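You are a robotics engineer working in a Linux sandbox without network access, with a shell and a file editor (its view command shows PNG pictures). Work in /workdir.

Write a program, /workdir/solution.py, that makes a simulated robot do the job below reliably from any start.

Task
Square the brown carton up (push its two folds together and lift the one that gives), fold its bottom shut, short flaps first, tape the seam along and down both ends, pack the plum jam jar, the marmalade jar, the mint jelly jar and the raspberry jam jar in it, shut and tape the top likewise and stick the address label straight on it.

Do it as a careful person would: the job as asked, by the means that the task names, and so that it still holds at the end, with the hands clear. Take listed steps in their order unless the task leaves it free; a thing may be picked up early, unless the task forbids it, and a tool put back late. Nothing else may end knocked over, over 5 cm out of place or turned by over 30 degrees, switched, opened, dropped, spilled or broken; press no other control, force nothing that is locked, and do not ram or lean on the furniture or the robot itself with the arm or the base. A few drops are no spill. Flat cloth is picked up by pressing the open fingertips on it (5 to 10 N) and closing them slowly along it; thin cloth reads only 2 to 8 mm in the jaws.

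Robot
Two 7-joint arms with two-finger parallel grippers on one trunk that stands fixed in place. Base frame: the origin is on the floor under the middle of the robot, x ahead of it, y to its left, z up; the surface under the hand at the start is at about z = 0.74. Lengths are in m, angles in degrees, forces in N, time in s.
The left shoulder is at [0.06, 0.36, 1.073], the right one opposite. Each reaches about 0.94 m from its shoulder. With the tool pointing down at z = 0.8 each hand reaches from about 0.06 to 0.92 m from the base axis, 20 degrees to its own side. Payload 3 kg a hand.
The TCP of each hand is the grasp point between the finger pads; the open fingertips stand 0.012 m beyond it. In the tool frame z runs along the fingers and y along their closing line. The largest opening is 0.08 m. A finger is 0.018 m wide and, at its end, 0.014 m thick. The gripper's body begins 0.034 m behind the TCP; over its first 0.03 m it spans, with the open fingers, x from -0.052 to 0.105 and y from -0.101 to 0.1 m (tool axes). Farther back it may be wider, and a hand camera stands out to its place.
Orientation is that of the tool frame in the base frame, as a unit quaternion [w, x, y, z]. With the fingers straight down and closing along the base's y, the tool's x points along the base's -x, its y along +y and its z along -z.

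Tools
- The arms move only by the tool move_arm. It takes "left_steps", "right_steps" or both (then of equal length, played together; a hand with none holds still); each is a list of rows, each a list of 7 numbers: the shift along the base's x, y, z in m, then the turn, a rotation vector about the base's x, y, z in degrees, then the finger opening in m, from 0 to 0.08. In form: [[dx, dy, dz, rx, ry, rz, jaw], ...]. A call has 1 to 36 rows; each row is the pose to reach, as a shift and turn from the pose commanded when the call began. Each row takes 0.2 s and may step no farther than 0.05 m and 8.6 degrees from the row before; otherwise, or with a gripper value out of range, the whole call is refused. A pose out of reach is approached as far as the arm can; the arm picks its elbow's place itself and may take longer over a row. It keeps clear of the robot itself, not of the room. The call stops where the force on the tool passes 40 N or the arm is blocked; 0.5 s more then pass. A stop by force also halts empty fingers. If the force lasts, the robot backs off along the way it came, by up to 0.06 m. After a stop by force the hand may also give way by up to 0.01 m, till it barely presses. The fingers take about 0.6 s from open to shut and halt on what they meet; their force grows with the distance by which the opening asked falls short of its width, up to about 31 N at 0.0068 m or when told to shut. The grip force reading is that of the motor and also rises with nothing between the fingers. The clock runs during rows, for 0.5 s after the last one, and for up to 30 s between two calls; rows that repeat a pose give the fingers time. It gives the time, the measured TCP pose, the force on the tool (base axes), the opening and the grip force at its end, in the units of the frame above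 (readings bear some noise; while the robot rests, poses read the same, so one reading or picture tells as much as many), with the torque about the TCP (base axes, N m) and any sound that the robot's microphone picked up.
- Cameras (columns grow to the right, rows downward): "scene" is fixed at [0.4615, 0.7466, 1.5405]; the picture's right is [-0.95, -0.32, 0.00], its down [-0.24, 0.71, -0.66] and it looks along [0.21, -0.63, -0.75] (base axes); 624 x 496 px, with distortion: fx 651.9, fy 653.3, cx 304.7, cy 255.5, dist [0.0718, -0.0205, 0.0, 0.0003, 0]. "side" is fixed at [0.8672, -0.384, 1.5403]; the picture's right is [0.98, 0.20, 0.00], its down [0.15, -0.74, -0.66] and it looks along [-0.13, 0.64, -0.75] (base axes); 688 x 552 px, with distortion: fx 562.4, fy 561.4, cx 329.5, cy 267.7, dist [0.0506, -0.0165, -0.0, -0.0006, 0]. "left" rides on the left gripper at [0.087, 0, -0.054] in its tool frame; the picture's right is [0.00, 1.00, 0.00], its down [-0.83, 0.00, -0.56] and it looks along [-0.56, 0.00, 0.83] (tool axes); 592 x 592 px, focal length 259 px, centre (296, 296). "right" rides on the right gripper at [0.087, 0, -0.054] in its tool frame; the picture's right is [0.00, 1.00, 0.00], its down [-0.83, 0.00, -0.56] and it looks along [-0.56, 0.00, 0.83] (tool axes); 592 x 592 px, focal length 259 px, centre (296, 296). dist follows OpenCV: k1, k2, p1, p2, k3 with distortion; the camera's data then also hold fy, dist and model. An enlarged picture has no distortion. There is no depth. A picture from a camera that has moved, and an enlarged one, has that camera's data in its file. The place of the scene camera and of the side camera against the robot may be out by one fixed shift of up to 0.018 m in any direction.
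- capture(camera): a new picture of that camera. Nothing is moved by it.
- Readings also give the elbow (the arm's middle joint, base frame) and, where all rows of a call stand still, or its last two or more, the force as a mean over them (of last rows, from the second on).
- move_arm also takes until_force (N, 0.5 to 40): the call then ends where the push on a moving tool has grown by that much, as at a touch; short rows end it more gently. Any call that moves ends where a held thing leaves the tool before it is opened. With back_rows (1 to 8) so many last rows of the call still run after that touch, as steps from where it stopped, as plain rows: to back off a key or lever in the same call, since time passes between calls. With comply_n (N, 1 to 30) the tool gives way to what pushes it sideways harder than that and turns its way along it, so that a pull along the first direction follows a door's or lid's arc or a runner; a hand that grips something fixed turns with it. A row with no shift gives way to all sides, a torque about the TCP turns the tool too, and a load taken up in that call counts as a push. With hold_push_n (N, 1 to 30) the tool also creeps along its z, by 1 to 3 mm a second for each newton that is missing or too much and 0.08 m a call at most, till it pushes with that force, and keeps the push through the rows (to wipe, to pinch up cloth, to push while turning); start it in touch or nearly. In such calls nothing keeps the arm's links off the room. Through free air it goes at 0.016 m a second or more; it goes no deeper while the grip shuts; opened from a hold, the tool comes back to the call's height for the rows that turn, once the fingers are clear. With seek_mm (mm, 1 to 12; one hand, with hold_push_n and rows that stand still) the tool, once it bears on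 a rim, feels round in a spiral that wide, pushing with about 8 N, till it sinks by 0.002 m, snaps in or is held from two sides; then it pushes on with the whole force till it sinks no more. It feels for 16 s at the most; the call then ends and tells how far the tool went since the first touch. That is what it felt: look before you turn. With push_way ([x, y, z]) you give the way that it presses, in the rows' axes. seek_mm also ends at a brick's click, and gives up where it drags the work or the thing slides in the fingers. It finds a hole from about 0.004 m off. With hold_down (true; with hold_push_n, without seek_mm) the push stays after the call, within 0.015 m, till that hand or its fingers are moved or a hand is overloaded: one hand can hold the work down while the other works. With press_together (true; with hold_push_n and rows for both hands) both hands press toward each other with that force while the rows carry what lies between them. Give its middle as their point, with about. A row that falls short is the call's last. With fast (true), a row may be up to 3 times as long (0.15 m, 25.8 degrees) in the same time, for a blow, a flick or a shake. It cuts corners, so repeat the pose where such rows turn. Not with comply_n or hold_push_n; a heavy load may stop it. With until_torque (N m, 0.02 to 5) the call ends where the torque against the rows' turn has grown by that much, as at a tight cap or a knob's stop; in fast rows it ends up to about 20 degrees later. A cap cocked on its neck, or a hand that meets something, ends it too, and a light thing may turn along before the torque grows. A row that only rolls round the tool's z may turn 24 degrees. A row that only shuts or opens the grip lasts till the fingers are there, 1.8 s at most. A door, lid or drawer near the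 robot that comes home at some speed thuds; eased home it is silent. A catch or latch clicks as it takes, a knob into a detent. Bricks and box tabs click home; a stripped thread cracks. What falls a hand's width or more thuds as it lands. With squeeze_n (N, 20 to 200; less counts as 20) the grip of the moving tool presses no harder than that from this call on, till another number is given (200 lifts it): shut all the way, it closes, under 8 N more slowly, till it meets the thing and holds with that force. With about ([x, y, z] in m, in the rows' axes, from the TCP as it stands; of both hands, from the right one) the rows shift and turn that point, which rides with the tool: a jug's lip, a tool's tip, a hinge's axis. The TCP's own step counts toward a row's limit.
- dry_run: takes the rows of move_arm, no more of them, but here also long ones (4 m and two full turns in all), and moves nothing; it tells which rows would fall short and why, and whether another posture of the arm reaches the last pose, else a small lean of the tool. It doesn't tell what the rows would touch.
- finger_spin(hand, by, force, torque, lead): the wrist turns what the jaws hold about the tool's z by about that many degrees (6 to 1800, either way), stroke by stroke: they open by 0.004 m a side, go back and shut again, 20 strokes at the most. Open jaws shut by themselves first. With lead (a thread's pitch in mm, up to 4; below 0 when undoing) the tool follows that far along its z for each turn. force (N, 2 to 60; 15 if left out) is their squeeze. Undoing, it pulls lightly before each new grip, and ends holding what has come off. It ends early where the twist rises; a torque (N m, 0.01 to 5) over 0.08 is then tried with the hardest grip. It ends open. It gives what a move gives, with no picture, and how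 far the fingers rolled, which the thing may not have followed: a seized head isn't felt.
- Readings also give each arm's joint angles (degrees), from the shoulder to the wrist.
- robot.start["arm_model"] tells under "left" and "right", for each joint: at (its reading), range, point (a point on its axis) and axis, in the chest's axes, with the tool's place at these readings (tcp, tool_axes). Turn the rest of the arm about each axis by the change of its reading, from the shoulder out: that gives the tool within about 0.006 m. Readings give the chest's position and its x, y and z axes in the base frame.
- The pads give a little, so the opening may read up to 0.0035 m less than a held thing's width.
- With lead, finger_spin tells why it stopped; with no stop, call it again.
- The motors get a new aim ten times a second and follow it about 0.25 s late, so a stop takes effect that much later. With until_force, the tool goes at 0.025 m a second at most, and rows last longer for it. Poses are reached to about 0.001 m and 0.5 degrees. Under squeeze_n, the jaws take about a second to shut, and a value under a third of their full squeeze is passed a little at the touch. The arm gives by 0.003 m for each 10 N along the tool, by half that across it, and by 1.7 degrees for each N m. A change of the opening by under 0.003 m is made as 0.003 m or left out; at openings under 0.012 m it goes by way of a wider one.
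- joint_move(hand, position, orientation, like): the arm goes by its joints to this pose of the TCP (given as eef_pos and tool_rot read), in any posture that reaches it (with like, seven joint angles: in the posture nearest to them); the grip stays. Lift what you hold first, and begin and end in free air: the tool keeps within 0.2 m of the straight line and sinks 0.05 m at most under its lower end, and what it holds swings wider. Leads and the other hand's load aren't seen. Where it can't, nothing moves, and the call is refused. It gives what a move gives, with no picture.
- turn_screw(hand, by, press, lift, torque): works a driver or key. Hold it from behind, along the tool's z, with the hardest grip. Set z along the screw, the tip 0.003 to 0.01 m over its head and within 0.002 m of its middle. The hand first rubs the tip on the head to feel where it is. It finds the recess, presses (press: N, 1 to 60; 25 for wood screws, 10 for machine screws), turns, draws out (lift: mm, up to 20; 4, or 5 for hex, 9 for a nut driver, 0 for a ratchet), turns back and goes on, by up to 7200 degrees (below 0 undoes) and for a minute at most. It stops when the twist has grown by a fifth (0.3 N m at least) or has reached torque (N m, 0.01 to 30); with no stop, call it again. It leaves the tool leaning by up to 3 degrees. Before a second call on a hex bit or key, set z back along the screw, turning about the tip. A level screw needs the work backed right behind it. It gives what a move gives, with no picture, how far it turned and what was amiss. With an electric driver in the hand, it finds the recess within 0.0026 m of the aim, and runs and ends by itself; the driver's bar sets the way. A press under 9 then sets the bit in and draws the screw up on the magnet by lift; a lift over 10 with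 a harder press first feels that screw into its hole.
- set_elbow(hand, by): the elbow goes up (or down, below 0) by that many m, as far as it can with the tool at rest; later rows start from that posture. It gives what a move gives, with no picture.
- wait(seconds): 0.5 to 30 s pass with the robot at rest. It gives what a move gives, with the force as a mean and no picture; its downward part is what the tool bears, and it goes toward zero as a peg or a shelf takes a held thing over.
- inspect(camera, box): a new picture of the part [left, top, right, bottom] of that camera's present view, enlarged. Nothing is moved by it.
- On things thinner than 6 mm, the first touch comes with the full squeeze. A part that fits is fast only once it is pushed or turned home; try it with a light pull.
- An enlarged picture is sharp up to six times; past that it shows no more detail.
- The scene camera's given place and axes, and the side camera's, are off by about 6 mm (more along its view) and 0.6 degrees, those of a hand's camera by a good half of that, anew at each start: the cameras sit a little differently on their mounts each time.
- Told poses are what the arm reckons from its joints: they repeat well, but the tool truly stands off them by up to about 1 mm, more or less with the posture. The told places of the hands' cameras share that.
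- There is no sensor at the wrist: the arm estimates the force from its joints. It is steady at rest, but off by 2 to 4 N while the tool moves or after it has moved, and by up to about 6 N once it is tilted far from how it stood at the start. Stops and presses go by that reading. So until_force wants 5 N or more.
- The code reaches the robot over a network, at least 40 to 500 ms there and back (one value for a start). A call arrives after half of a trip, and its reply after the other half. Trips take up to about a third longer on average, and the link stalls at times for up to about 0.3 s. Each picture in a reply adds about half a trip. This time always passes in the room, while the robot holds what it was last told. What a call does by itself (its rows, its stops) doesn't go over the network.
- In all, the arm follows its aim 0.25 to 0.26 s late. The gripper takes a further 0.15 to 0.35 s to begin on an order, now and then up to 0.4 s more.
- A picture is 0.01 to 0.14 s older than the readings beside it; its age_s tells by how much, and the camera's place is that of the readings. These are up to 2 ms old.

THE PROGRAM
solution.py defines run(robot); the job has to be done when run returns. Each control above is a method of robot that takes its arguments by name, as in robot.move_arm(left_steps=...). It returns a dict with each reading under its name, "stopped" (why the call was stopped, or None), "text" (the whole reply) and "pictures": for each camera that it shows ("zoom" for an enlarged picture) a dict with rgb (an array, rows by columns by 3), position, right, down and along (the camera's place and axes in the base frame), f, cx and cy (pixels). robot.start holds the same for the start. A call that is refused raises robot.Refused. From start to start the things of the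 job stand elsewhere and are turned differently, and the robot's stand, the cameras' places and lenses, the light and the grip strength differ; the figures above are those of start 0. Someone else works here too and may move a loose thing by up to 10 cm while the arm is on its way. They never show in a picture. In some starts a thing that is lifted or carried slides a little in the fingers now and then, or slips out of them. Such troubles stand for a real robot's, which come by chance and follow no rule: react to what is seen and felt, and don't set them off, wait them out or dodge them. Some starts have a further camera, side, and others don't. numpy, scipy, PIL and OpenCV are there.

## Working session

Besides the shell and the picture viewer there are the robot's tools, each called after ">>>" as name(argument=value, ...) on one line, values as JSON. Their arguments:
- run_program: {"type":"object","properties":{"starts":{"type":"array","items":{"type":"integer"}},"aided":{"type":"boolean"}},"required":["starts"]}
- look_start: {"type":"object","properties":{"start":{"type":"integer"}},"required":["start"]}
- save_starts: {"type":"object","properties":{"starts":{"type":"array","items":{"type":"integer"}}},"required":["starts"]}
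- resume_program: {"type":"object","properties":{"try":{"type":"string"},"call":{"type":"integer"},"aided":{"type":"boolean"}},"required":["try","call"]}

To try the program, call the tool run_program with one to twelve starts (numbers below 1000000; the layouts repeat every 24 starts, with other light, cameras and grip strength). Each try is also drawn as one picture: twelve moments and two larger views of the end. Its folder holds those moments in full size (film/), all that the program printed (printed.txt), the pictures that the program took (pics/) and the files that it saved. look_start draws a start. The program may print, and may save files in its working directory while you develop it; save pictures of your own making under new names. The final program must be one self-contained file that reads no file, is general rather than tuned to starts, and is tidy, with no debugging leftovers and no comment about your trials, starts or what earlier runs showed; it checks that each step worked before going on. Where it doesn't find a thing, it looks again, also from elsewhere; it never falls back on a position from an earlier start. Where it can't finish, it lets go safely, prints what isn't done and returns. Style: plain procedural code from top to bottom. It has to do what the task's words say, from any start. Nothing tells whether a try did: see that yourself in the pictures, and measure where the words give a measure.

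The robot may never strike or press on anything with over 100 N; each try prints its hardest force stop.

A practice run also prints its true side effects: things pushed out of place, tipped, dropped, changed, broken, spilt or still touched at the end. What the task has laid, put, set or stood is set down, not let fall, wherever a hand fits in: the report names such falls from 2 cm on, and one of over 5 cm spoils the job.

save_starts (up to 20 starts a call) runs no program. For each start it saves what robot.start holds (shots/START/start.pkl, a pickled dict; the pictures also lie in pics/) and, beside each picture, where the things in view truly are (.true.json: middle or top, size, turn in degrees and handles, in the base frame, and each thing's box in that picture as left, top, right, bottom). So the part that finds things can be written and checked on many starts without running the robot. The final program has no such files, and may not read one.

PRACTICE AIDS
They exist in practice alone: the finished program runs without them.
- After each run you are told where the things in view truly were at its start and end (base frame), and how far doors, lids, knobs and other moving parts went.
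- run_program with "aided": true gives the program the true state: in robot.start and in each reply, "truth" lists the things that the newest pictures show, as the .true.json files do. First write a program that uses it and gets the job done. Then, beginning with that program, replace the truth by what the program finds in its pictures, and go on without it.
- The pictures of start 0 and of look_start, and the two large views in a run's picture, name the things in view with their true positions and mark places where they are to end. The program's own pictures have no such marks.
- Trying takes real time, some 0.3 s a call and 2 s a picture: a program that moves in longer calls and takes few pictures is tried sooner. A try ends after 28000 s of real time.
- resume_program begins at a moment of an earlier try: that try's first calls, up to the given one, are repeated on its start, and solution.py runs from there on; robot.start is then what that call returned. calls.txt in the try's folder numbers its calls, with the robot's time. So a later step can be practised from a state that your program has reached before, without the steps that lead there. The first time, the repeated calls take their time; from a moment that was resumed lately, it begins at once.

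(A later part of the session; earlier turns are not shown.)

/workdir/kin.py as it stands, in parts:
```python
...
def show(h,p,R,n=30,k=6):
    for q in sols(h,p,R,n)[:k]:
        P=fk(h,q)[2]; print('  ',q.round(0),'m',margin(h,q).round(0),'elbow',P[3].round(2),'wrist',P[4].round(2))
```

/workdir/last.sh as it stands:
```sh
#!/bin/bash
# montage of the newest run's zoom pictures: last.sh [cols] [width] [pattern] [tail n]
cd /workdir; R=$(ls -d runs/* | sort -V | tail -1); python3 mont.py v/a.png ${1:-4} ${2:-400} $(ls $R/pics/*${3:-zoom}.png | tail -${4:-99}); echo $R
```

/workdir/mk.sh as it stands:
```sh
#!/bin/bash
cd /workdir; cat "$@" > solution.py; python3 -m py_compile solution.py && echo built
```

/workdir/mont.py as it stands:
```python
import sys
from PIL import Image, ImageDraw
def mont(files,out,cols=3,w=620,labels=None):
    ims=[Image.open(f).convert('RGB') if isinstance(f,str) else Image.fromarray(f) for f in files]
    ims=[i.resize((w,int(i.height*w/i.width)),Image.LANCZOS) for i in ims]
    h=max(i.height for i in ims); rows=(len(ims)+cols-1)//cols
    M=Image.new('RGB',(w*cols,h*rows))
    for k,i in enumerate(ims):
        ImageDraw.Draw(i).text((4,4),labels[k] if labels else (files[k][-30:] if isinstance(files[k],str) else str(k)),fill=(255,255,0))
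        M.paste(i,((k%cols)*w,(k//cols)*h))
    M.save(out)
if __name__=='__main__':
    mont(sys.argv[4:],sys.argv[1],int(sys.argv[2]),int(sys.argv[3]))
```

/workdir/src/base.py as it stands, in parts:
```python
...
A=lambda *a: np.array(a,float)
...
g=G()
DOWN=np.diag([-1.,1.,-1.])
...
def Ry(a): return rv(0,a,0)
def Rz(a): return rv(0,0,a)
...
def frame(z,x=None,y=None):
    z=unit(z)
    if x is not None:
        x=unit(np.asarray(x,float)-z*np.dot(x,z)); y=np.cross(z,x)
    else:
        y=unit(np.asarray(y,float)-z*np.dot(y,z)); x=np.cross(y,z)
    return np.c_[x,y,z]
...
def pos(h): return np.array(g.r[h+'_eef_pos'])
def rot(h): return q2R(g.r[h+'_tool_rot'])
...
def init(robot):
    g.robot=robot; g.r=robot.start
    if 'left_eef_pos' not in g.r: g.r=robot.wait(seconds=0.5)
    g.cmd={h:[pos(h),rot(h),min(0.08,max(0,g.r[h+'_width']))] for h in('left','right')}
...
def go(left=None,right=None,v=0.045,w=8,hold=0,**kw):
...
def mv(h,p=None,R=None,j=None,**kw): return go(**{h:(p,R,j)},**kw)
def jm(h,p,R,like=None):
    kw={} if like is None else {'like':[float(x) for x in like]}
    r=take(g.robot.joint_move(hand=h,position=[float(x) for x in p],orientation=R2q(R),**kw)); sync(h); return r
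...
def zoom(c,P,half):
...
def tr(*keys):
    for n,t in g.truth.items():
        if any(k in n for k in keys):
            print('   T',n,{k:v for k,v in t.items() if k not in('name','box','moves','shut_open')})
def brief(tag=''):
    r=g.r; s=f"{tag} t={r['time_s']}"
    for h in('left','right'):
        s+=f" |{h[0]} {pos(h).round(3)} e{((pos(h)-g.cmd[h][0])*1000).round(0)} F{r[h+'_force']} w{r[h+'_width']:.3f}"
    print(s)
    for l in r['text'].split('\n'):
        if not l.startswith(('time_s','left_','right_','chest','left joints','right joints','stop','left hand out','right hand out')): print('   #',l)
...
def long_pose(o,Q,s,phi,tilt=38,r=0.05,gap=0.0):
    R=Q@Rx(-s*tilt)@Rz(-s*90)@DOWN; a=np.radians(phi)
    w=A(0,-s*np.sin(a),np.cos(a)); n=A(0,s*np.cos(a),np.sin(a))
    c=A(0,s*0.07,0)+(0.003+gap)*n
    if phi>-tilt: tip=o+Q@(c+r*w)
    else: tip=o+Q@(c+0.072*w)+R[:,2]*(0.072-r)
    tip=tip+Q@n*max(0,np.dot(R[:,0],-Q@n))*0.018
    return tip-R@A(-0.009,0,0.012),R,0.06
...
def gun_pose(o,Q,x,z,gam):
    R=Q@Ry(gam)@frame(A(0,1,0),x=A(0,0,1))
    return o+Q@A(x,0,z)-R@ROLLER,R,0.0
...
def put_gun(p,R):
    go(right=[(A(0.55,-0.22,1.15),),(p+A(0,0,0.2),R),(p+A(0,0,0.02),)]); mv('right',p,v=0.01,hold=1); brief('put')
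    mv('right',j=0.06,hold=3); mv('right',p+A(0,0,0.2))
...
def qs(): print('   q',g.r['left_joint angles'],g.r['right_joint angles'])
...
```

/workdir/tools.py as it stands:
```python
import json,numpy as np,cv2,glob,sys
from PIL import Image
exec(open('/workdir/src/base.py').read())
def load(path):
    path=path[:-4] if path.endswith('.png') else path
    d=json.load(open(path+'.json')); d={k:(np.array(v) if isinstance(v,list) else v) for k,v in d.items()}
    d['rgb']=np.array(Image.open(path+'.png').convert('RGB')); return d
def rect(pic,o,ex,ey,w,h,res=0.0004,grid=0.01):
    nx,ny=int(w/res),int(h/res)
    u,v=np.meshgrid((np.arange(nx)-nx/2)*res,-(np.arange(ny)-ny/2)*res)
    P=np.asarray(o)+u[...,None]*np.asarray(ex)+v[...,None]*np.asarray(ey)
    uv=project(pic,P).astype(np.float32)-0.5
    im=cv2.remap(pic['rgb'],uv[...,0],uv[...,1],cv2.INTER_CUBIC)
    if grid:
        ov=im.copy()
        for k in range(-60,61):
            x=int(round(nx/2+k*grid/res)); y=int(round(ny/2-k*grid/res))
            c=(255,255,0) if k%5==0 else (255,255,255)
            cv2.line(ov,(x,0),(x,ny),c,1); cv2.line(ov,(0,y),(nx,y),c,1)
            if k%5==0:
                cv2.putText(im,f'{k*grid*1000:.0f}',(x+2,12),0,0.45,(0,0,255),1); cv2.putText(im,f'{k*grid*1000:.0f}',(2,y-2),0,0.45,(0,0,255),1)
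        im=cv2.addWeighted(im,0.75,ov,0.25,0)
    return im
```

>>> resume_program(try="runs/041_start17", call=280, aided=true)

```text
start 17: the program ran to its end; ended at 590 s after 40 calls; force stops 1, the hardest at 41 N; side effects: none; picture: runs/045_start17/film.png
truly, at the start (base frame, m): brown carton middle [0.74, 0.12, 0.742], turned -90.0 degrees; plum jam jar middle [0.615, 0.32, 0.773], turned -100.0 degrees; brown carton inside top [0.698, 0.12, 0.813], turned -90.0 degrees; marmalade jar middle [0.615, 0.405, 0.773], turned -88.0 degrees; mint jelly jar middle [0.7, 0.32, 0.773], turned -76.0 degrees; raspberry jam jar middle [0.7, 0.405, 0.773], turned -64.0 degrees; address label middle [0.808, 0.37, 0.815], turned -90.0 degrees; brown carton back bottom flap middle [0.656, -0.02, 0.751], turned to 0.0 degrees (shut 90.0, open 0.0); brown carton right bottom flap middle [0.66, -0.05, 0.744], turned to -0.0 degrees (shut 90.0, open 0.0); brown carton back wall middle [0.74, -0.02, 0.751], turned to 178.0 degrees (shut 90.0, open 0.0); brown carton front bottom flap middle [0.656, 0.12, 0.742], turned to 0.0 degrees (shut 90.0, open 0.0); brown carton back top flap middle [0.824, -0.02, 0.751], turned to 0.0 degrees (shut 90.0, open 0.0); brown carton left bottom flap middle [0.66, 0.15, 0.748], turned to 0.0 degrees (shut 90.0, open 0.0); brown carton left wall middle [0.74, 0.15, 0.748], turned to 2.0 degrees (shut 90.0, open 0.0); brown carton front top flap middle [0.824, 0.12, 0.742], turned to 0.0 degrees (shut 90.0, open 0.0); brown carton left top flap middle [0.82, 0.15, 0.748], turned to 0.0 degrees (shut 90.0, open 0.0)
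truly, at the end (base frame, m): brown carton middle [0.684, 0.109, 0.79], turned -7.0 degrees; address label middle [0.808, 0.37, 0.815], turned -90.0 degrees; brown carton right top flap middle [0.743, 0.028, 0.834], turned to 90.0 degrees (shut 90.0, open 0.0); brown carton back top flap middle [0.676, 0.001, 0.838], turned to 90.3 degrees (shut 90.0, open 0.0); brown carton front top flap middle [0.679, 0.074, 0.838], turned to 90.3 degrees (shut 90.0, open 0.0); brown carton right wall middle [0.778, 0.025, 0.79], turned to 87.6 degrees (shut 90.0, open 0.0); red tape gun middle [0.74, -0.288, 0.769], turned 10.0 degrees; brown carton left top flap middle [0.612, 0.047, 0.834], turned to 90.0 degrees (shut 90.0, open 0.0); brown carton back wall middle [0.671, -0.034, 0.79], turned to 92.4 degrees (shut 90.0, open 0.0); brown carton back bottom flap middle [0.676, 0.001, 0.742], turned to 90.0 degrees (shut 90.0, open 0.0); brown carton front bottom flap middle [0.679, 0.074, 0.742], turned to 90.0 degrees (shut 90.0, open 0.0); brown carton left wall middle [0.576, 0.05, 0.79], turned to 87.6 degrees (shut 90.0, open 0.0); drying rod middle [0.8, -0.557, 0.756], turned -90.0 degrees; carton leaflet middle [1.089, 0.05, 0.873], turned -90.0 degrees; drying rod middle [0.8, -0.599, 0.756], turned -90.0 degrees; rod rest middle [0.8, -0.62, 0.746], turned -90.0 degrees
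truly, parts that move: brown carton back bottom flap turns from 90 (shut) to 0 (open) degrees: 0 at the start, 0 to 90 on the way, 90 at the end; brown carton right bottom flap turns from 90 (shut) to 0 (open) degrees: -0 at the start, -0 to -0 on the way, -0 at the end; brown carton back wall turns from 90 (shut) to 0 (open) degrees: 178 at the start, 92.4 to 178 on the way, 92.4 at the end; brown carton front bottom flap turns from 90 (shut) to 0 (open) degrees: 0 at the start, 0 to 90 on the way, 90 at the end; brown carton back top flap turns from 90 (shut) to 0 (open) degrees: 0 at the start, 0 to 90.3 on the way, 90.3 at the end; brown carton left bottom flap turns from 90 (shut) to 0 (open) degrees: 0 at the start, 0 to 89.7 on the way, 89.7 at the end; brown carton left wall turns from 90 (shut) to 0 (open) degrees: 2 at the start, 2 to 87.6 on the way, 87.6 at the end; brown carton front top flap turns from 90 (shut) to 0 (open) degrees: 0 at the start, 0 to 90.3 on the way, 90.3 at the end
[ 0.13  -0.042] [-0.1  0.3 -0.2] -0.0 [1.0, -0.7, -5.5] 0.022 []
[ 0.104 -0.042] [ 2.1 -1.2  1.3] -2.2 [6.0, 0.1, -3.5] 0.0221 ['rip']
[ 0.104 -0.002] [ 1.9 -1.2  1.4] -2.0 [4.8, -2.5, -4.2] 0.0221 ['rip']
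[0.09  0.007] [ 2.8 -1.6  3.1] -2.6 [5.6, 0.2, -0.8] 0.0225 ['rip']
[0.    0.007] [ 0.8  1.5 10.7] -2.4 [2.3, 0.9, 13.8] 0.0288 ['rip']
side t=542.1 |l [0.652 0.093 0.854] e[-0. -0.  5.] F[-10.3, 1.9, 26.8] w0.060 |r [0.675 0.035 1.038] e[-1.  2.  7.] F[-0.6, 1.4, 4.9] w0.023
[-0.098  0.007  0.   ] [0.2 0.9 8. ] -0.3 [0.4, 0.9, 9.4] 0.0221 ['rip, rip']
[ -0.118   0.007 -55.   ] [-0.4  0.5  0.5] 0.0 [-0.8, 0.1, -4.0] 0.0221 ['rip']
[ -0.105  -0.006 -55.   ] [-2.9  0.7 -0. ] 1.6 [-8.0, 0.4, -5.0] 0.0227 []
[ -0.105  -0.04  -55.   ] [-2.8  0.3 -0.4] 1.5 [-6.1, 1.0, -2.8] 0.0227 ['rip, snap, rip']
[ -0.105  -0.08  -55.   ] [-3.2  0.7  0.2] 1.3 [-8.5, 0.4, -2.5] 0.0227 ['rip']
[ -0.105  -0.08  -46.   ] [-8.1  2.6  1.2] 1.0 [-19.0, 0.1, -0.1] 0.0227 []
[ -0.105  -0.08  -43.   ] [-9.1  3.   2. ] 1.1 [-23.3, 0.0, 3.6] 0.0227 []
[ -0.105  -0.08  -40.   ] [-11.7   4.2   3.8] 1.0 [-27.8, 1.7, 11.0] 0.0229 []
[ -0.105  -0.08  -37.   ] [-11.8   6.    6.2] 1.0 [-27.8, 2.4, 14.6] 0.0236 []
  STOP stopped in row 2 (right hand): the force on the tool passed its limit at 41 N (the readings are from after the
[ -0.105  -0.08  -34.   ] [0. 0. 0.] -0.0 [-6.7, 1.6, -2.4] 0.0227 []
[ -0.105  -0.08  -31.   ] [-1.   0.4 -0.7] 0.2 [-6.5, 0.6, -0.5] 0.0221 []
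[ -0.12  -0.08 -31.  ] [ 1.8 -0.7 -1.4] 0.0 [0.9, -0.3, -4.7] 0.0221 []
[ -0.135  -0.08  -31.   ] [ 1.1 -1.1 -1.4] 0.0 [0.4, 0.4, -3.9] 0.0221 []
[ -0.16   0.05 -30.  ] [ 1.4 -0.6 -1.5] -0.2 [-1.4, 0.0, -4.0] 0.0221 ['snap']
put t=574.7 |l [0.658 0.242 1.054] e[-1. -0. -1.] F[0.2, 0.1, 0.3] w0.060 |r [ 0.698 -0.313  0.769] e[ 2. -1.  0.] F[-0.8, 0.9, 0.5] w0.022
```

```bash
cd /workdir; ./last.sh 4 400
```

```text
runs/045_start17
```

View /workdir/v/a.png

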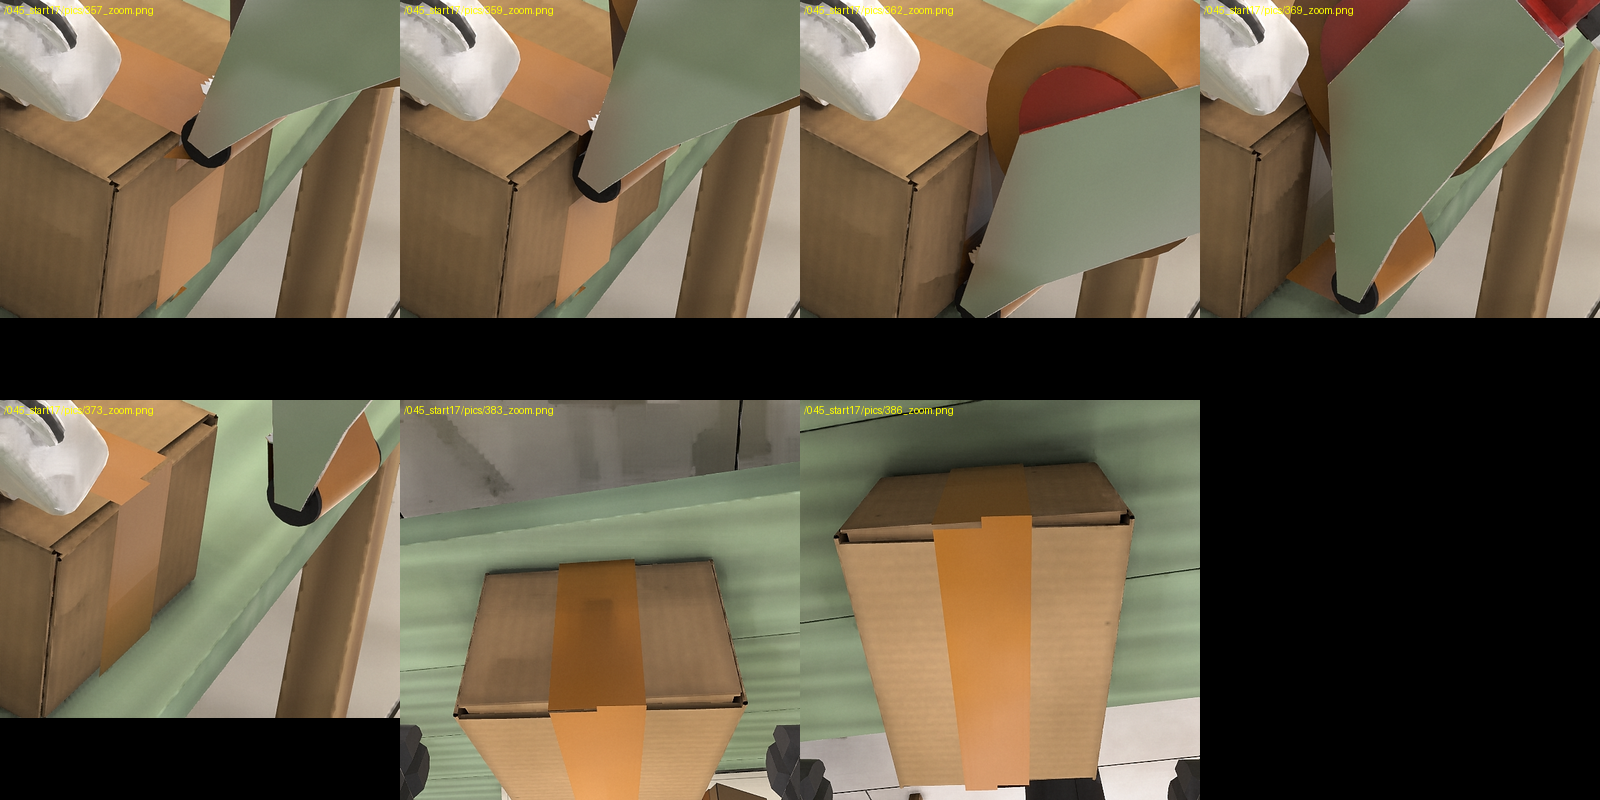

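```bash
cd /workdir
cat > src/e1.py <<'EOF'
def heard(r): return [l[7:] for l in r['text'].split('\n') if 'heard' in l]
def run(robot):
    init(robot); g.cmd['right'][2]=0
    Q=Rz(-10); o=A(0.640,0.040,0.838)+Q@A(0.003,0,0)
    P=lambda x,z,gam=0: gun_pose(o,Q,x,z,gam)
    def step(L,**k):
        r=go(right=[P(*a) for a in L],**k); e=Rot.from_matrix(Q.T@rot('right')@g.cmd['right'][1].T@Q).as_rotvec(degrees=True)
        print(np.round(L[-1],4),((pos('right')-g.cmd['right'][0])*1000).round(1),round(e[1],1),g.r['right_force'],g.r['right_width'],heard(r)); return r
    step([(0.13,-0.042)]); step([(0.107,-0.042)],v=0.008,hold=1); step([(0.107,0.0)],v=0.008)
    step([(0.107,0.0125),(0.098,0.0125),(0.088,0.0075)],v=0.005); step([(0.0,0.0075)],v=0.01)
    mv('left',pos('left')+A(-0.01,0,0.06))
    q=long_pose(o,Q,1,90,r=0.03,gap=0.04); go(left=[(pos('left')+A(0,0.12,0),),q]); go(left=long_pose(o,Q,1,90,r=0.03,gap=-0.007),v=0.01,hold=1); brief('side')
    step([(-0.098,0.0075,0)],v=0.01)
    step([(-0.108,0.009,-15),(-0.118,0.007,-55)],v=0.01,w=6)
    step([(-0.116,-0.003,-55),(-0.107,-0.006,-55)],v=0.005)
    step([(-0.107,-0.035,-55)],v=0.008); step([(-0.107,-0.055,-55)],v=0.008)
    for gam in range(-46,-29,3):
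        if 'snap' in step([(-0.107,-0.055,gam)],hold=1)['text']: break
    zoom('scene',o+A(-0.1,0.02,-0.02),0.09)
    step([(-0.135,-0.055,gam)],v=0.01);zoom('scene',o+A(-0.1,0.02,-0.02),0.09);step([(-0.15,-0.04,gam),(-0.16,0.05,-30)],v=0.02)
    go(left=[(pos('left')+A(0,0,0.03),),(pos('left')+A(0,0.15,0.2),)])
    Gq=Rz(10); put_gun(A(0.696,-0.312,0.769),Gq@DOWN)
    go(left=(A(0.45,0.15,1.1),Q@DOWN,0.08)); go(left=(o+Q@A(-0.17,0,0.07),Q@Ry(-15)@DOWN)); zoom('left',o+Q@A(-0.1,0,-0.04),0.1)
    go(left=[(o+Q@A(-0.17,0,0.2),Q@DOWN),(o+Q@A(0.0,0,0.2),Q@Rz(-90)@DOWN),(o+Q@A(0.13,0,0.15),Q@Rz(-179)@DOWN)]); zoom('left',o+Q@A(0.08,0,-0.02),0.12)
EOF
./mk.sh src/base.py src/e1.py
```

```text
built
```

>>> resume_program(try="runs/041_start17", call=280, aided=true)

```text
start 17: the program ran to its end; ended at 585 s after 32 calls; force stops 0; side effects: none; picture: runs/046_start17/film.png
truly, at the start (base frame, m): brown carton middle [0.74, 0.12, 0.742], turned -90.0 degrees; plum jam jar middle [0.615, 0.32, 0.773], turned -100.0 degrees; brown carton inside top [0.698, 0.12, 0.813], turned -90.0 degrees; marmalade jar middle [0.615, 0.405, 0.773], turned -88.0 degrees; mint jelly jar middle [0.7, 0.32, 0.773], turned -76.0 degrees; raspberry jam jar middle [0.7, 0.405, 0.773], turned -64.0 degrees; address label middle [0.808, 0.37, 0.815], turned -90.0 degrees; brown carton back bottom flap middle [0.656, -0.02, 0.751], turned to 0.0 degrees (shut 90.0, open 0.0); brown carton right bottom flap middle [0.66, -0.05, 0.744], turned to -0.0 degrees (shut 90.0, open 0.0); brown carton back wall middle [0.74, -0.02, 0.751], turned to 178.0 degrees (shut 90.0, open 0.0); brown carton front bottom flap middle [0.656, 0.12, 0.742], turned to 0.0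 degrees (shut 90.0, open 0.0); brown carton back top flap middle [0.824, -0.02, 0.751], turned to 0.0 degrees (shut 90.0, open 0.0); brown carton left bottom flap middle [0.66, 0.15, 0.748], turned to 0.0 degrees (shut 90.0, open 0.0); brown carton left wall middle [0.74, 0.15, 0.748], turned to 2.0 degrees (shut 90.0, open 0.0); brown carton front top flap middle [0.824, 0.12, 0.742], turned to 0.0 degrees (shut 90.0, open 0.0); brown carton left top flap middle [0.82, 0.15, 0.748], turned to 0.0 degrees (shut 90.0, open 0.0)
truly, at the end (base frame, m): brown carton middle [0.653, 0.111, 0.79], turned -10.0 degrees; address label middle [0.808, 0.37, 0.815], turned -90.0 degrees; brown carton right top flap middle [0.709, 0.027, 0.834], turned to 90.0 degrees (shut 90.0, open 0.0); brown carton right wall middle [0.744, 0.022, 0.79], turned to 87.6 degrees (shut 90.0, open 0.0); brown carton back top flap middle [0.64, 0.003, 0.838], turned to 90.3 degrees (shut 90.0, open 0.0); brown carton front top flap middle [0.647, 0.076, 0.838], turned to 90.3 degrees (shut 90.0, open 0.0); red tape gun middle [0.74, -0.287, 0.769], turned 10.0 degrees; brown carton back wall middle [0.634, -0.032, 0.79], turned to 92.4 degrees (shut 90.0, open 0.0); brown carton left top flap middle [0.579, 0.052, 0.834], turned to 90.0 degrees (shut 90.0, open 0.0); brown carton front bottom flap middle [0.647, 0.076, 0.742], turned to 90.0 degrees (shut 90.0, open 0.0); brown carton left wall middle [0.543, 0.057, 0.79], turned to 87.6 degrees (shut 90.0, open 0.0); drying rod middle [0.8, -0.557, 0.756], turned -90.0 degrees; carton leaflet middle [1.089, 0.05, 0.873], turned -90.0 degrees; drying rod middle [0.8, -0.599, 0.756], turned -90.0 degrees; rod rest middle [0.8, -0.62, 0.746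], turned -90.0 degrees; drying rod middle [0.8, -0.641, 0.756], turned -90.0 degrees
truly, parts that move: brown carton back bottom flap turns from 90 (shut) to 0 (open) degrees: 0 at the start, 0 to 0 on the way, 0 at the end; brown carton right bottom flap turns from 90 (shut) to 0 (open) degrees: -0 at the start, -0 to -0 on the way, -0 at the end; brown carton back wall turns from 90 (shut) to 0 (open) degrees: 178 at the start, 92.4 to 178 on the way, 92.4 at the end; brown carton front bottom flap turns from 90 (shut) to 0 (open) degrees: 0 at the start, 0 to 90 on the way, 90 at the end; brown carton back top flap turns from 90 (shut) to 0 (open) degrees: 0 at the start, 0 to 90.3 on the way, 90.3 at the end; brown carton left bottom flap turns from 90 (shut) to 0 (open) degrees: 0 at the start, 0 to 89.7 on the way, 89.7 at the end; brown carton left wall turns from 90 (shut) to 0 (open) degrees: 2 at the start, 2 to 87.6 on the way, 87.6 at the end; brown carton front top flap turns from 90 (shut) to 0 (open) degrees: 0 at the start, 0 to 90.3 on the way, 90.3 at the end
[ 0.13  -0.042] [-0.1  0.3 -0.2] -0.0 [1.0, -0.7, -5.5] 0.022 []
[ 0.107 -0.042] [ 1.8 -0.6  1.2] -1.8 [4.2, -2.3, -3.6] 0.022 ['rip']
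[0.107 0.   ] [ 1.4 -1.5  2. ] -1.6 [3.4, -1.6, -4.0] 0.022 ['rip']
[0.088  0.0075] [-0.   0.9  6.8] -0.1 [0.3, 0.4, 7.9] 0.022 ['rip']
[0.     0.0075] [-0.5  1.4  7. ] -0.2 [0.9, 1.0, 6.9] 0.022 ['rip, rip']
side t=542.6 |l [0.652 0.093 0.854] e[-0. -0.  5.] F[-8.6, 1.7, 26.5] w0.060 |r [0.676 0.035 1.039] e[-1.  2.  7.] F[0.5, 1.9, 10.0] w0.022
[-0.098   0.0075  0.    ] [-0.4  0.9  6.8] -0.2 [0.3, -1.9, 8.6] 0.022 ['rip, rip']
[ -0.118   0.007 -55.   ] [-0.5  0.5  0.5] 0.1 [-1.3, 0.6, -5.2] 0.0221 ['rip']
[ -0.107  -0.006 -55.   ] [-2.9  0.8 -0.4] 1.6 [-7.9, 0.1, -4.8] 0.0221 []
[ -0.107  -0.035 -55.   ] [-3.2  1.1 -0.2] 1.1 [-5.8, 2.2, -2.0] 0.0223 ['rip']
[ -0.107  -0.055 -55.   ] [-3.   1.1  0.1] 1.2 [-5.8, 1.6, -3.5] 0.0223 ['snap, rip']
[ -0.107  -0.055 -46.   ] [-2.4  0.6 -0.1] 1.0 [-6.2, -0.2, -4.7] 0.0223 []
[ -0.107  -0.055 -43.   ] [-3.1  0.5 -0.4] 1.2 [-8.9, 1.1, -5.0] 0.0223 ['snap']
[ -0.135  -0.055 -43.   ] [-0.4  0.   0. ] -0.1 [-0.7, 0.0, -4.2] 0.0221 []
[ -0.16   0.05 -30.  ] [-0.7  0.3  0.4] -0.3 [-1.4, 1.4, -6.0] 0.0221 []
put t=569.7 |l [0.653 0.242 1.048] e[-0. -0. -7.] F[0.0, 0.1, 0.4] w0.060 |r [ 0.696 -0.312  0.77 ] e[0. 1. 1.] F[1.0, 1.1, -3.0] w0.022
```

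```bash
cd /workdir; ./last.sh 4 400
```

```text
runs/046_start17
```

View /workdir/v/a.png

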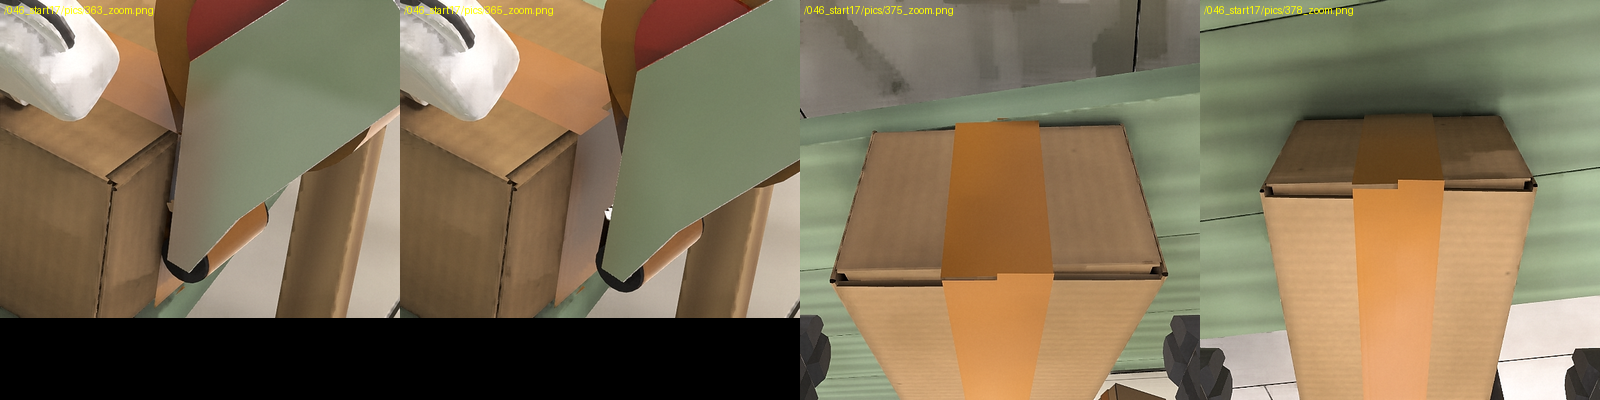

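```bash
cd /workdir
cat kin.py; cat /tmp/k4.py | head -40; tail -3 runs/046_start17/calls.txt
cat > src/e1.py <<'EOF'
def run(robot):
    init(robot)
    L=A(0.808,0.37,0.815)
    go(left=[(A(0.65,0.15,1.1),Rz(-90)@DOWN),(A(0.6,0.3,1.1),DOWN)]); jm('left',A(0.6,0.37,1.05),DOWN,[-6,-10,4,130,3,50,-5]); qs()
    go(left=(A(0.76,0.37,0.92),DOWN)); zoom('left',L,0.1)
    go(left=(A(0.70,0.37,0.90),Ry(-20)@DOWN)); zoom('left',L,0.1)
    go(left=[(A(0.70,0.37,0.95),DOWN),(A(0.76,0.42,0.90),Rz(-80)@DOWN)]); zoom('left',L-A(0.02,0,0),0.08)
    zoom('scene',L,0.1);tr('label')
    go(left=[(A(0.70,0.37,1.0),Rz(-80)@DOWN)])
EOF
./mk.sh src/base.py src/e1.py
```

```text
import pickle,numpy as np
from tools import *
M=pickle.load(open('/workdir/shots/17/start.pkl','rb'))['arm_model']
CH=A(0,0,1.073)
def _rm(a,t):
    K=np.array([[0,-a[2],a[1]],[a[2],0,-a[0]],[-a[1],a[0],0]]); return np.eye(3)+np.sin(t)*K+(1-np.cos(t))*K@K
MM={h:dict(at=np.array(M[h]['at']),rng=np.array(M[h]['range']),pt=np.array(M[h]['point'])+CH,ax=np.array([unit(a) for a in M[h]['axis']]),tcp=np.array(M[h]['tcp'])+CH,R=Rot.from_matrix(np.array(M[h]['tool_axes']).T).as_matrix()) for h in M}
def fk(h,q):
    m=MM[h]; R=np.eye(3); t=np.zeros(3); P=[];X=[]
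    for i in range(7):
        p=R@m['pt'][i]+t; a=R@m['ax'][i]; P.append(p); X.append(a)
        Q=_rm(a,np.radians(q[i]-m['at'][i])); R=Q@R; t=Q@(t-p)+p
    return R@m['tcp']+t,R@m['R'],np.array(P),np.array(X)
def ik(h,p,R,q,iters=60,centre=0.0):
    m=MM[h]; q=np.array(q,float); mid=m['rng'].mean(1); half=(m['rng'][:,1]-m['rng'][:,0])/2
    for it in range(iters):
        pp,RR,P,X=fk(h,q)
        e=np.r_[p-pp,0.3*Rot.from_matrix(R@RR.T).as_rotvec()]
        if np.linalg.norm(e)<1e-4 and (centre==0 or it>iters//2): break
        J=np.vstack([np.cross(X,pp-P).T,0.3*X.T])
        Ji=J.T@np.linalg.inv(J@J.T+1e-4*np.eye(6))
        d=np.degrees(Ji@e)
        if centre and it<iters//2:
            u=(q-mid)/half; d+=(np.eye(7)-Ji@J)@(-centre*u**5*10)
        s=np.abs(d).max(); d*=min(1,12/s) if s>0 else 1
        q=np.clip(q+d,m['rng'][:,0],m['rng'][:,1])
    pp,RR,P,X=fk(h,q)
    return q,np.linalg.norm(np.r_[p-pp,0.3*Rot.from_matrix(R@RR.T).as_rotvec()])
def margin(h,q): r=MM[h]['rng']; return np.minimum(q-r[:,0],r[:,1]-q).min()
def sols(h,p,R,n=30,seed=0):
    rg=np.random.default_rng(seed); r=MM[h]['rng']; out=[]
    for k in range(n):
        q=rg.uniform(r[:,0],r[:,1])*0.8; q[3]=rg.uniform(50,150)
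        q,e=ik(h,p,R,q,80,1.0)
        if e<1e-3 and not any(np.abs(q-o).max()<20 for o in out): out.append(q)
    out.sort(key=lambda q:-margin(h,q))
    return out
def show(h,p,R,n=30,k=6):
    for q in sols(h,p,R,n)[:k]:
        P=fk(h,q)[2]; print('  ',q.round(0),'m',margin(h,q).round(0),'elbow',P[3].round(2),'wrist',P[4].round(2))
import sys; sys.path.insert(0,'/workdir')
from kin import *
Q=Rz(-7); c=A(0.65,0.04,0.843)
h='right'
for up in(-1,1):
    def P(c,b,r=0.0,j=0.0):
        B=Q@Ry(b); return c+B@A(-0.107-r,-0.0715,0.0),B@frame(A(1,0,0),x=A(0,0,up))
    print(up)
    p,R=P(c,0,0.04)
    for q in sols(h,p,R,40)[:5]:
        q0=q.copy(); m=999
        for b in range(0,91,10):
            p,R=P(c,b); q,e=ik(h,p,R,q,30,0.3); m=min(m,margin(h,q) if e<1e-3 else -1)
        print('  ',q0.round(0),'->',q.round(0),round(m),fk(h,q0)[2][3].round(2))
310 584.4 s move_arm
311 584.5 s capture
312 584.6 s inspect
built
```

>>> resume_program(try="runs/046_start17", call=310, aided=true)

```text
start 17: the program ran to its end; ended at 600 s after 14 calls; force stops 0; side effects: none; picture: runs/047_start17/film.png
truly, at the start (base frame, m): brown carton middle [0.74, 0.12, 0.742], turned -90.0 degrees; plum jam jar middle [0.615, 0.32, 0.773], turned -100.0 degrees; brown carton inside top [0.698, 0.12, 0.813], turned -90.0 degrees; marmalade jar middle [0.615, 0.405, 0.773], turned -88.0 degrees; mint jelly jar middle [0.7, 0.32, 0.773], turned -76.0 degrees; raspberry jam jar middle [0.7, 0.405, 0.773], turned -64.0 degrees; address label middle [0.808, 0.37, 0.815], turned -90.0 degrees; brown carton back bottom flap middle [0.656, -0.02, 0.751], turned to 0.0 degrees (shut 90.0, open 0.0); brown carton right bottom flap middle [0.66, -0.05,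 0.744], turned to -0.0 degrees (shut 90.0, open 0.0); brown carton back wall middle [0.74, -0.02, 0.751], turned to 178.0 degrees (shut 90.0, open 0.0); brown carton front bottom flap middle [0.656, 0.12, 0.742], turned to 0.0 degrees (shut 90.0, open 0.0); brown carton back top flap middle [0.824, -0.02, 0.751], turned to 0.0 degrees (shut 90.0, open 0.0); brown carton left bottom flap middle [0.66, 0.15, 0.748], turned to 0.0 degrees (shut 90.0, open 0.0); brown carton left wall middle [0.74, 0.15, 0.748], turned to 2.0 degrees (shut 90.0, open 0.0); brown carton front top flap middle [0.824, 0.12, 0.742], turned to 0.0 degrees (shut 90.0, open 0.0); brown carton left top flap middle [0.82, 0.15, 0.748], turned to 0.0 degrees (shut 90.0, open 0.0)
truly, at the end (base frame, m): brown carton middle [0.653, 0.111, 0.79], turned -10.0 degrees; address label middle [0.808, 0.37, 0.815], turned -90.0 degrees; red tape gun middle [0.739, -0.287, 0.769], turned 10.0 degrees; label feeder middle [0.841, 0.37, 0.777], turned -90.0 degrees; brown carton back wall middle [0.634, -0.032, 0.79], turned to 92.4 degrees (shut 90.0, open 0.0); brown carton front top flap middle [0.647, 0.076, 0.838], turned to 90.3 degrees (shut 90.0, open 0.0); drying rod middle [0.8, -0.557, 0.756], turned -90.0 degrees; brown carton back top flap middle [0.64, 0.003, 0.838], turned to 90.3 degrees (shut 90.0, open 0.0); brown carton right top flap middle [0.709, 0.027, 0.834], turned to 90.0 degrees (shut 90.0, open 0.0); drying rod middle [0.8, -0.599, 0.756], turned -90.0 degrees; brown carton left top flap middle [0.579, 0.052, 0.834], turned to 90.0 degrees (shut 90.0, open 0.0); brown carton right wall middle [0.744, 0.022, 0.79], turned to 87.6 degrees (shut 90.0, open 0.0); brown carton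 front bottom flap middle [0.647, 0.076, 0.742], turned to 90.0 degrees (shut 90.0, open 0.0); rod rest middle [0.8, -0.62, 0.746], turned -90.0 degrees; drying rod middle [0.8, -0.641, 0.756], turned -90.0 degrees; brown carton left wall middle [0.543, 0.057, 0.79], turned to 87.6 degrees (shut 90.0, open 0.0)
truly, parts that move: brown carton back bottom flap turns from 90 (shut) to 0 (open) degrees: 0 at the start, 0 to 0 on the way, 0 at the end; brown carton right bottom flap turns from 90 (shut) to 0 (open) degrees: -0 at the start, -0 to -0 on the way, -0 at the end; brown carton back wall turns from 90 (shut) to 0 (open) degrees: 178 at the start, 92.4 to 178 on the way, 92.4 at the end; brown carton front bottom flap turns from 90 (shut) to 0 (open) degrees: 0 at the start, 0 to 90 on the way, 90 at the end; brown carton back top flap turns from 90 (shut) to 0 (open) degrees: 0 at the start, 0 to 90.3 on the way, 90.3 at the end; brown carton left bottom flap turns from 90 (shut) to 0 (open) degrees: 0 at the start, 0 to 89.7 on the way, 89.7 at the end; brown carton left wall turns from 90 (shut) to 0 (open) degrees: 2 at the start, 2 to 87.6 on the way, 87.6 at the end; brown carton front top flap turns from 90 (shut) to 0 (open) degrees: 0 at the start, 0 to 90.3 on the way, 90.3 at the end
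   q [20.0, 0.0, -21.2, 121.8, 0.2, 58.4, -1.2] [8.7, 21.4, -4.8, 104.9, 2.3, 53.8, -7.2]
   T address label {'centre': [0.808, 0.37, 0.815], 'size': [0.06, 0.1, 0.0], 'yaw': -90.0, 'tilt': 0, 'foot_top_z': [0.814, 0.816]}
   T label feeder {'centre': [0.841, 0.37, 0.777], 'size': [0.12, 0.118, 0.075], 'yaw': -90.0, 'tilt': 0, 'foot_top_z': [0.74, 0.815]}
```

```bash
cd /workdir; ./last.sh 2 700; cat > /tmp/k5.py <<'EOF'
import sys; sys.path.insert(0,'/workdir')
from kin import *
for side in(1,-1):
  print('camera to',side)
  for p,yaw in((A(0.77,0.37,0.815),0),(A(0.80,0.43,0.815),-30),(A(0.80,0.30,0.815),30),(A(0.60,0.06,0.85),-10)):
    R=Rz(yaw)@Ry(32)@frame(A(1,0,0),x=A(0,side,0)); print(p,yaw); show('left',p,R,30,3)
EOF
python3 /tmp/k5.py
```

```text
runs/047_start17
camera to 1
[0.77  0.37  0.815] 0
   [  62.   82.  -66.  105.  157.   36. -179.] m 7.0 elbow [0.28 0.12 1.08] wrist [0.59 0.28 0.92]
   [ -67.   90.   70.  105. -157.   37.  -10.] m 7.0 elbow [0.26 0.62 1.05] wrist [0.59 0.46 0.91]
   [-117.  -85.  112.  105.  158.   38. -176.] m 6.0 elbow [0.27 0.11 1.07] wrist [0.59 0.28 0.92]
[0.8   0.43  0.815] -30
   [ 122.  -77. -124.  102.  -16.   -7. -152.] m 22.0 elbow [0.29 0.59 1.1 ] wrist [0.59 0.46 0.89]
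   [ 121.  -79. -125.  100.  -38.   -6. -132.] m 20.0 elbow [0.28 0.6  1.09] wrist [0.59 0.48 0.87]
   [ -59.   79.   55.   99.  -40.   -6. -130.] m 20.0 elbow [0.28 0.6  1.09] wrist [0.59 0.49 0.87]
[0.8   0.3   0.815] 30
   [   7.   47.    1.   94. -111.   34.   46.] m 52.0 elbow [0.35 0.33 1.23] wrist [0.65 0.28 0.98]
   [ 37.  56. -38.  92. -93.  13.  53.] m 43.0 elbow [0.33 0.22 1.2 ] wrist [0.65 0.28 0.98]
   [ -17.   52.   31.   96. -123.   49.   38.] m 41.0 elbow [0.35 0.41 1.21] wrist [0.64 0.29 0.97]
[0.6  0.06 0.85] -10
   [  -8.   33.   39.  126. -143.   42.   51.] m 21.0 elbow [0.29 0.34 1.3 ] wrist [0.47 0.14 1.02]
   [  31.   27.   -1.  122. -144.   30.   70.] m 20.0 elbow [0.25 0.25 1.32] wrist [0.48 0.11 1.03]
   [ -33.   54.   63.  129. -147.   55.   30.] m 17.0 elbow [0.33 0.45 1.23] wrist [0.46 0.16 1.  ]
camera to -1
[0.77  0.37  0.815] 0
   [-121.  -76.  118.  104.  157.   34.   -7.] m 7.0 elbow [0.29 0.13 1.11] wrist [0.6  0.28 0.93]
   [ 58.  74. -61. 104. 157.  33.  -9.] m 7.0 elbow [0.29 0.13 1.12] wrist [0.6  0.28 0.94]
   [ 124.  -70. -122.  103. -158.   29. -166.] m 6.0 elbow [0.29 0.58 1.14] wrist [0.61 0.46 0.94]
[0.8   0.43  0.815] -30
   [-17.  48.  10.  93. 105.  29. -48.] m 51.0 elbow [0.34 0.43 1.22] wrist [0.65 0.45 0.98]
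   [ 13.  51. -26.  96. 120.  47. -39.] m 44.0 elbow [0.35 0.33 1.22] wrist [0.64 0.44 0.97]
   [-41.  58.  44.  92.  87.  10. -52.] m 41.0 elbow [0.32 0.52 1.19] wrist [0.65 0.45 0.98]
[0.8   0.3   0.815] 30
   [  13.   48.   -7.   94. -108.   30. -132.] m 51.0 elbow [0.34 0.3  1.23] wrist [0.65 0.28 0.98]
   [  38.   56.  -39.   92.  -93.   13. -127.] m 43.0 elbow [0.33 0.22 1.2 ] wrist [0.65 0.28 0.98]
   [ -31.   61.   48.   98. -131.   59. -149.] m 33.0 elbow [0.35 0.46 1.18] wrist [0.63 0.29 0.96]
[0.6  0.06 0.85] -10
   [  16.   27.   14.  124. -143.   34. -117.] m 21.0 elbow [0.26 0.28 1.32] wrist [0.47 0.12 1.03]
   [ -27.   46.   57.  128. -145.   51. -142.] m 19.0 elbow [0.32 0.41 1.26] wrist [0.47 0.15 1.01]
   [  56.   30.  -25.  120. -147.   24.  -97.] m 17.0 elbow [0.21 0.19 1.31] wrist [0.47 0.09 1.03]
```

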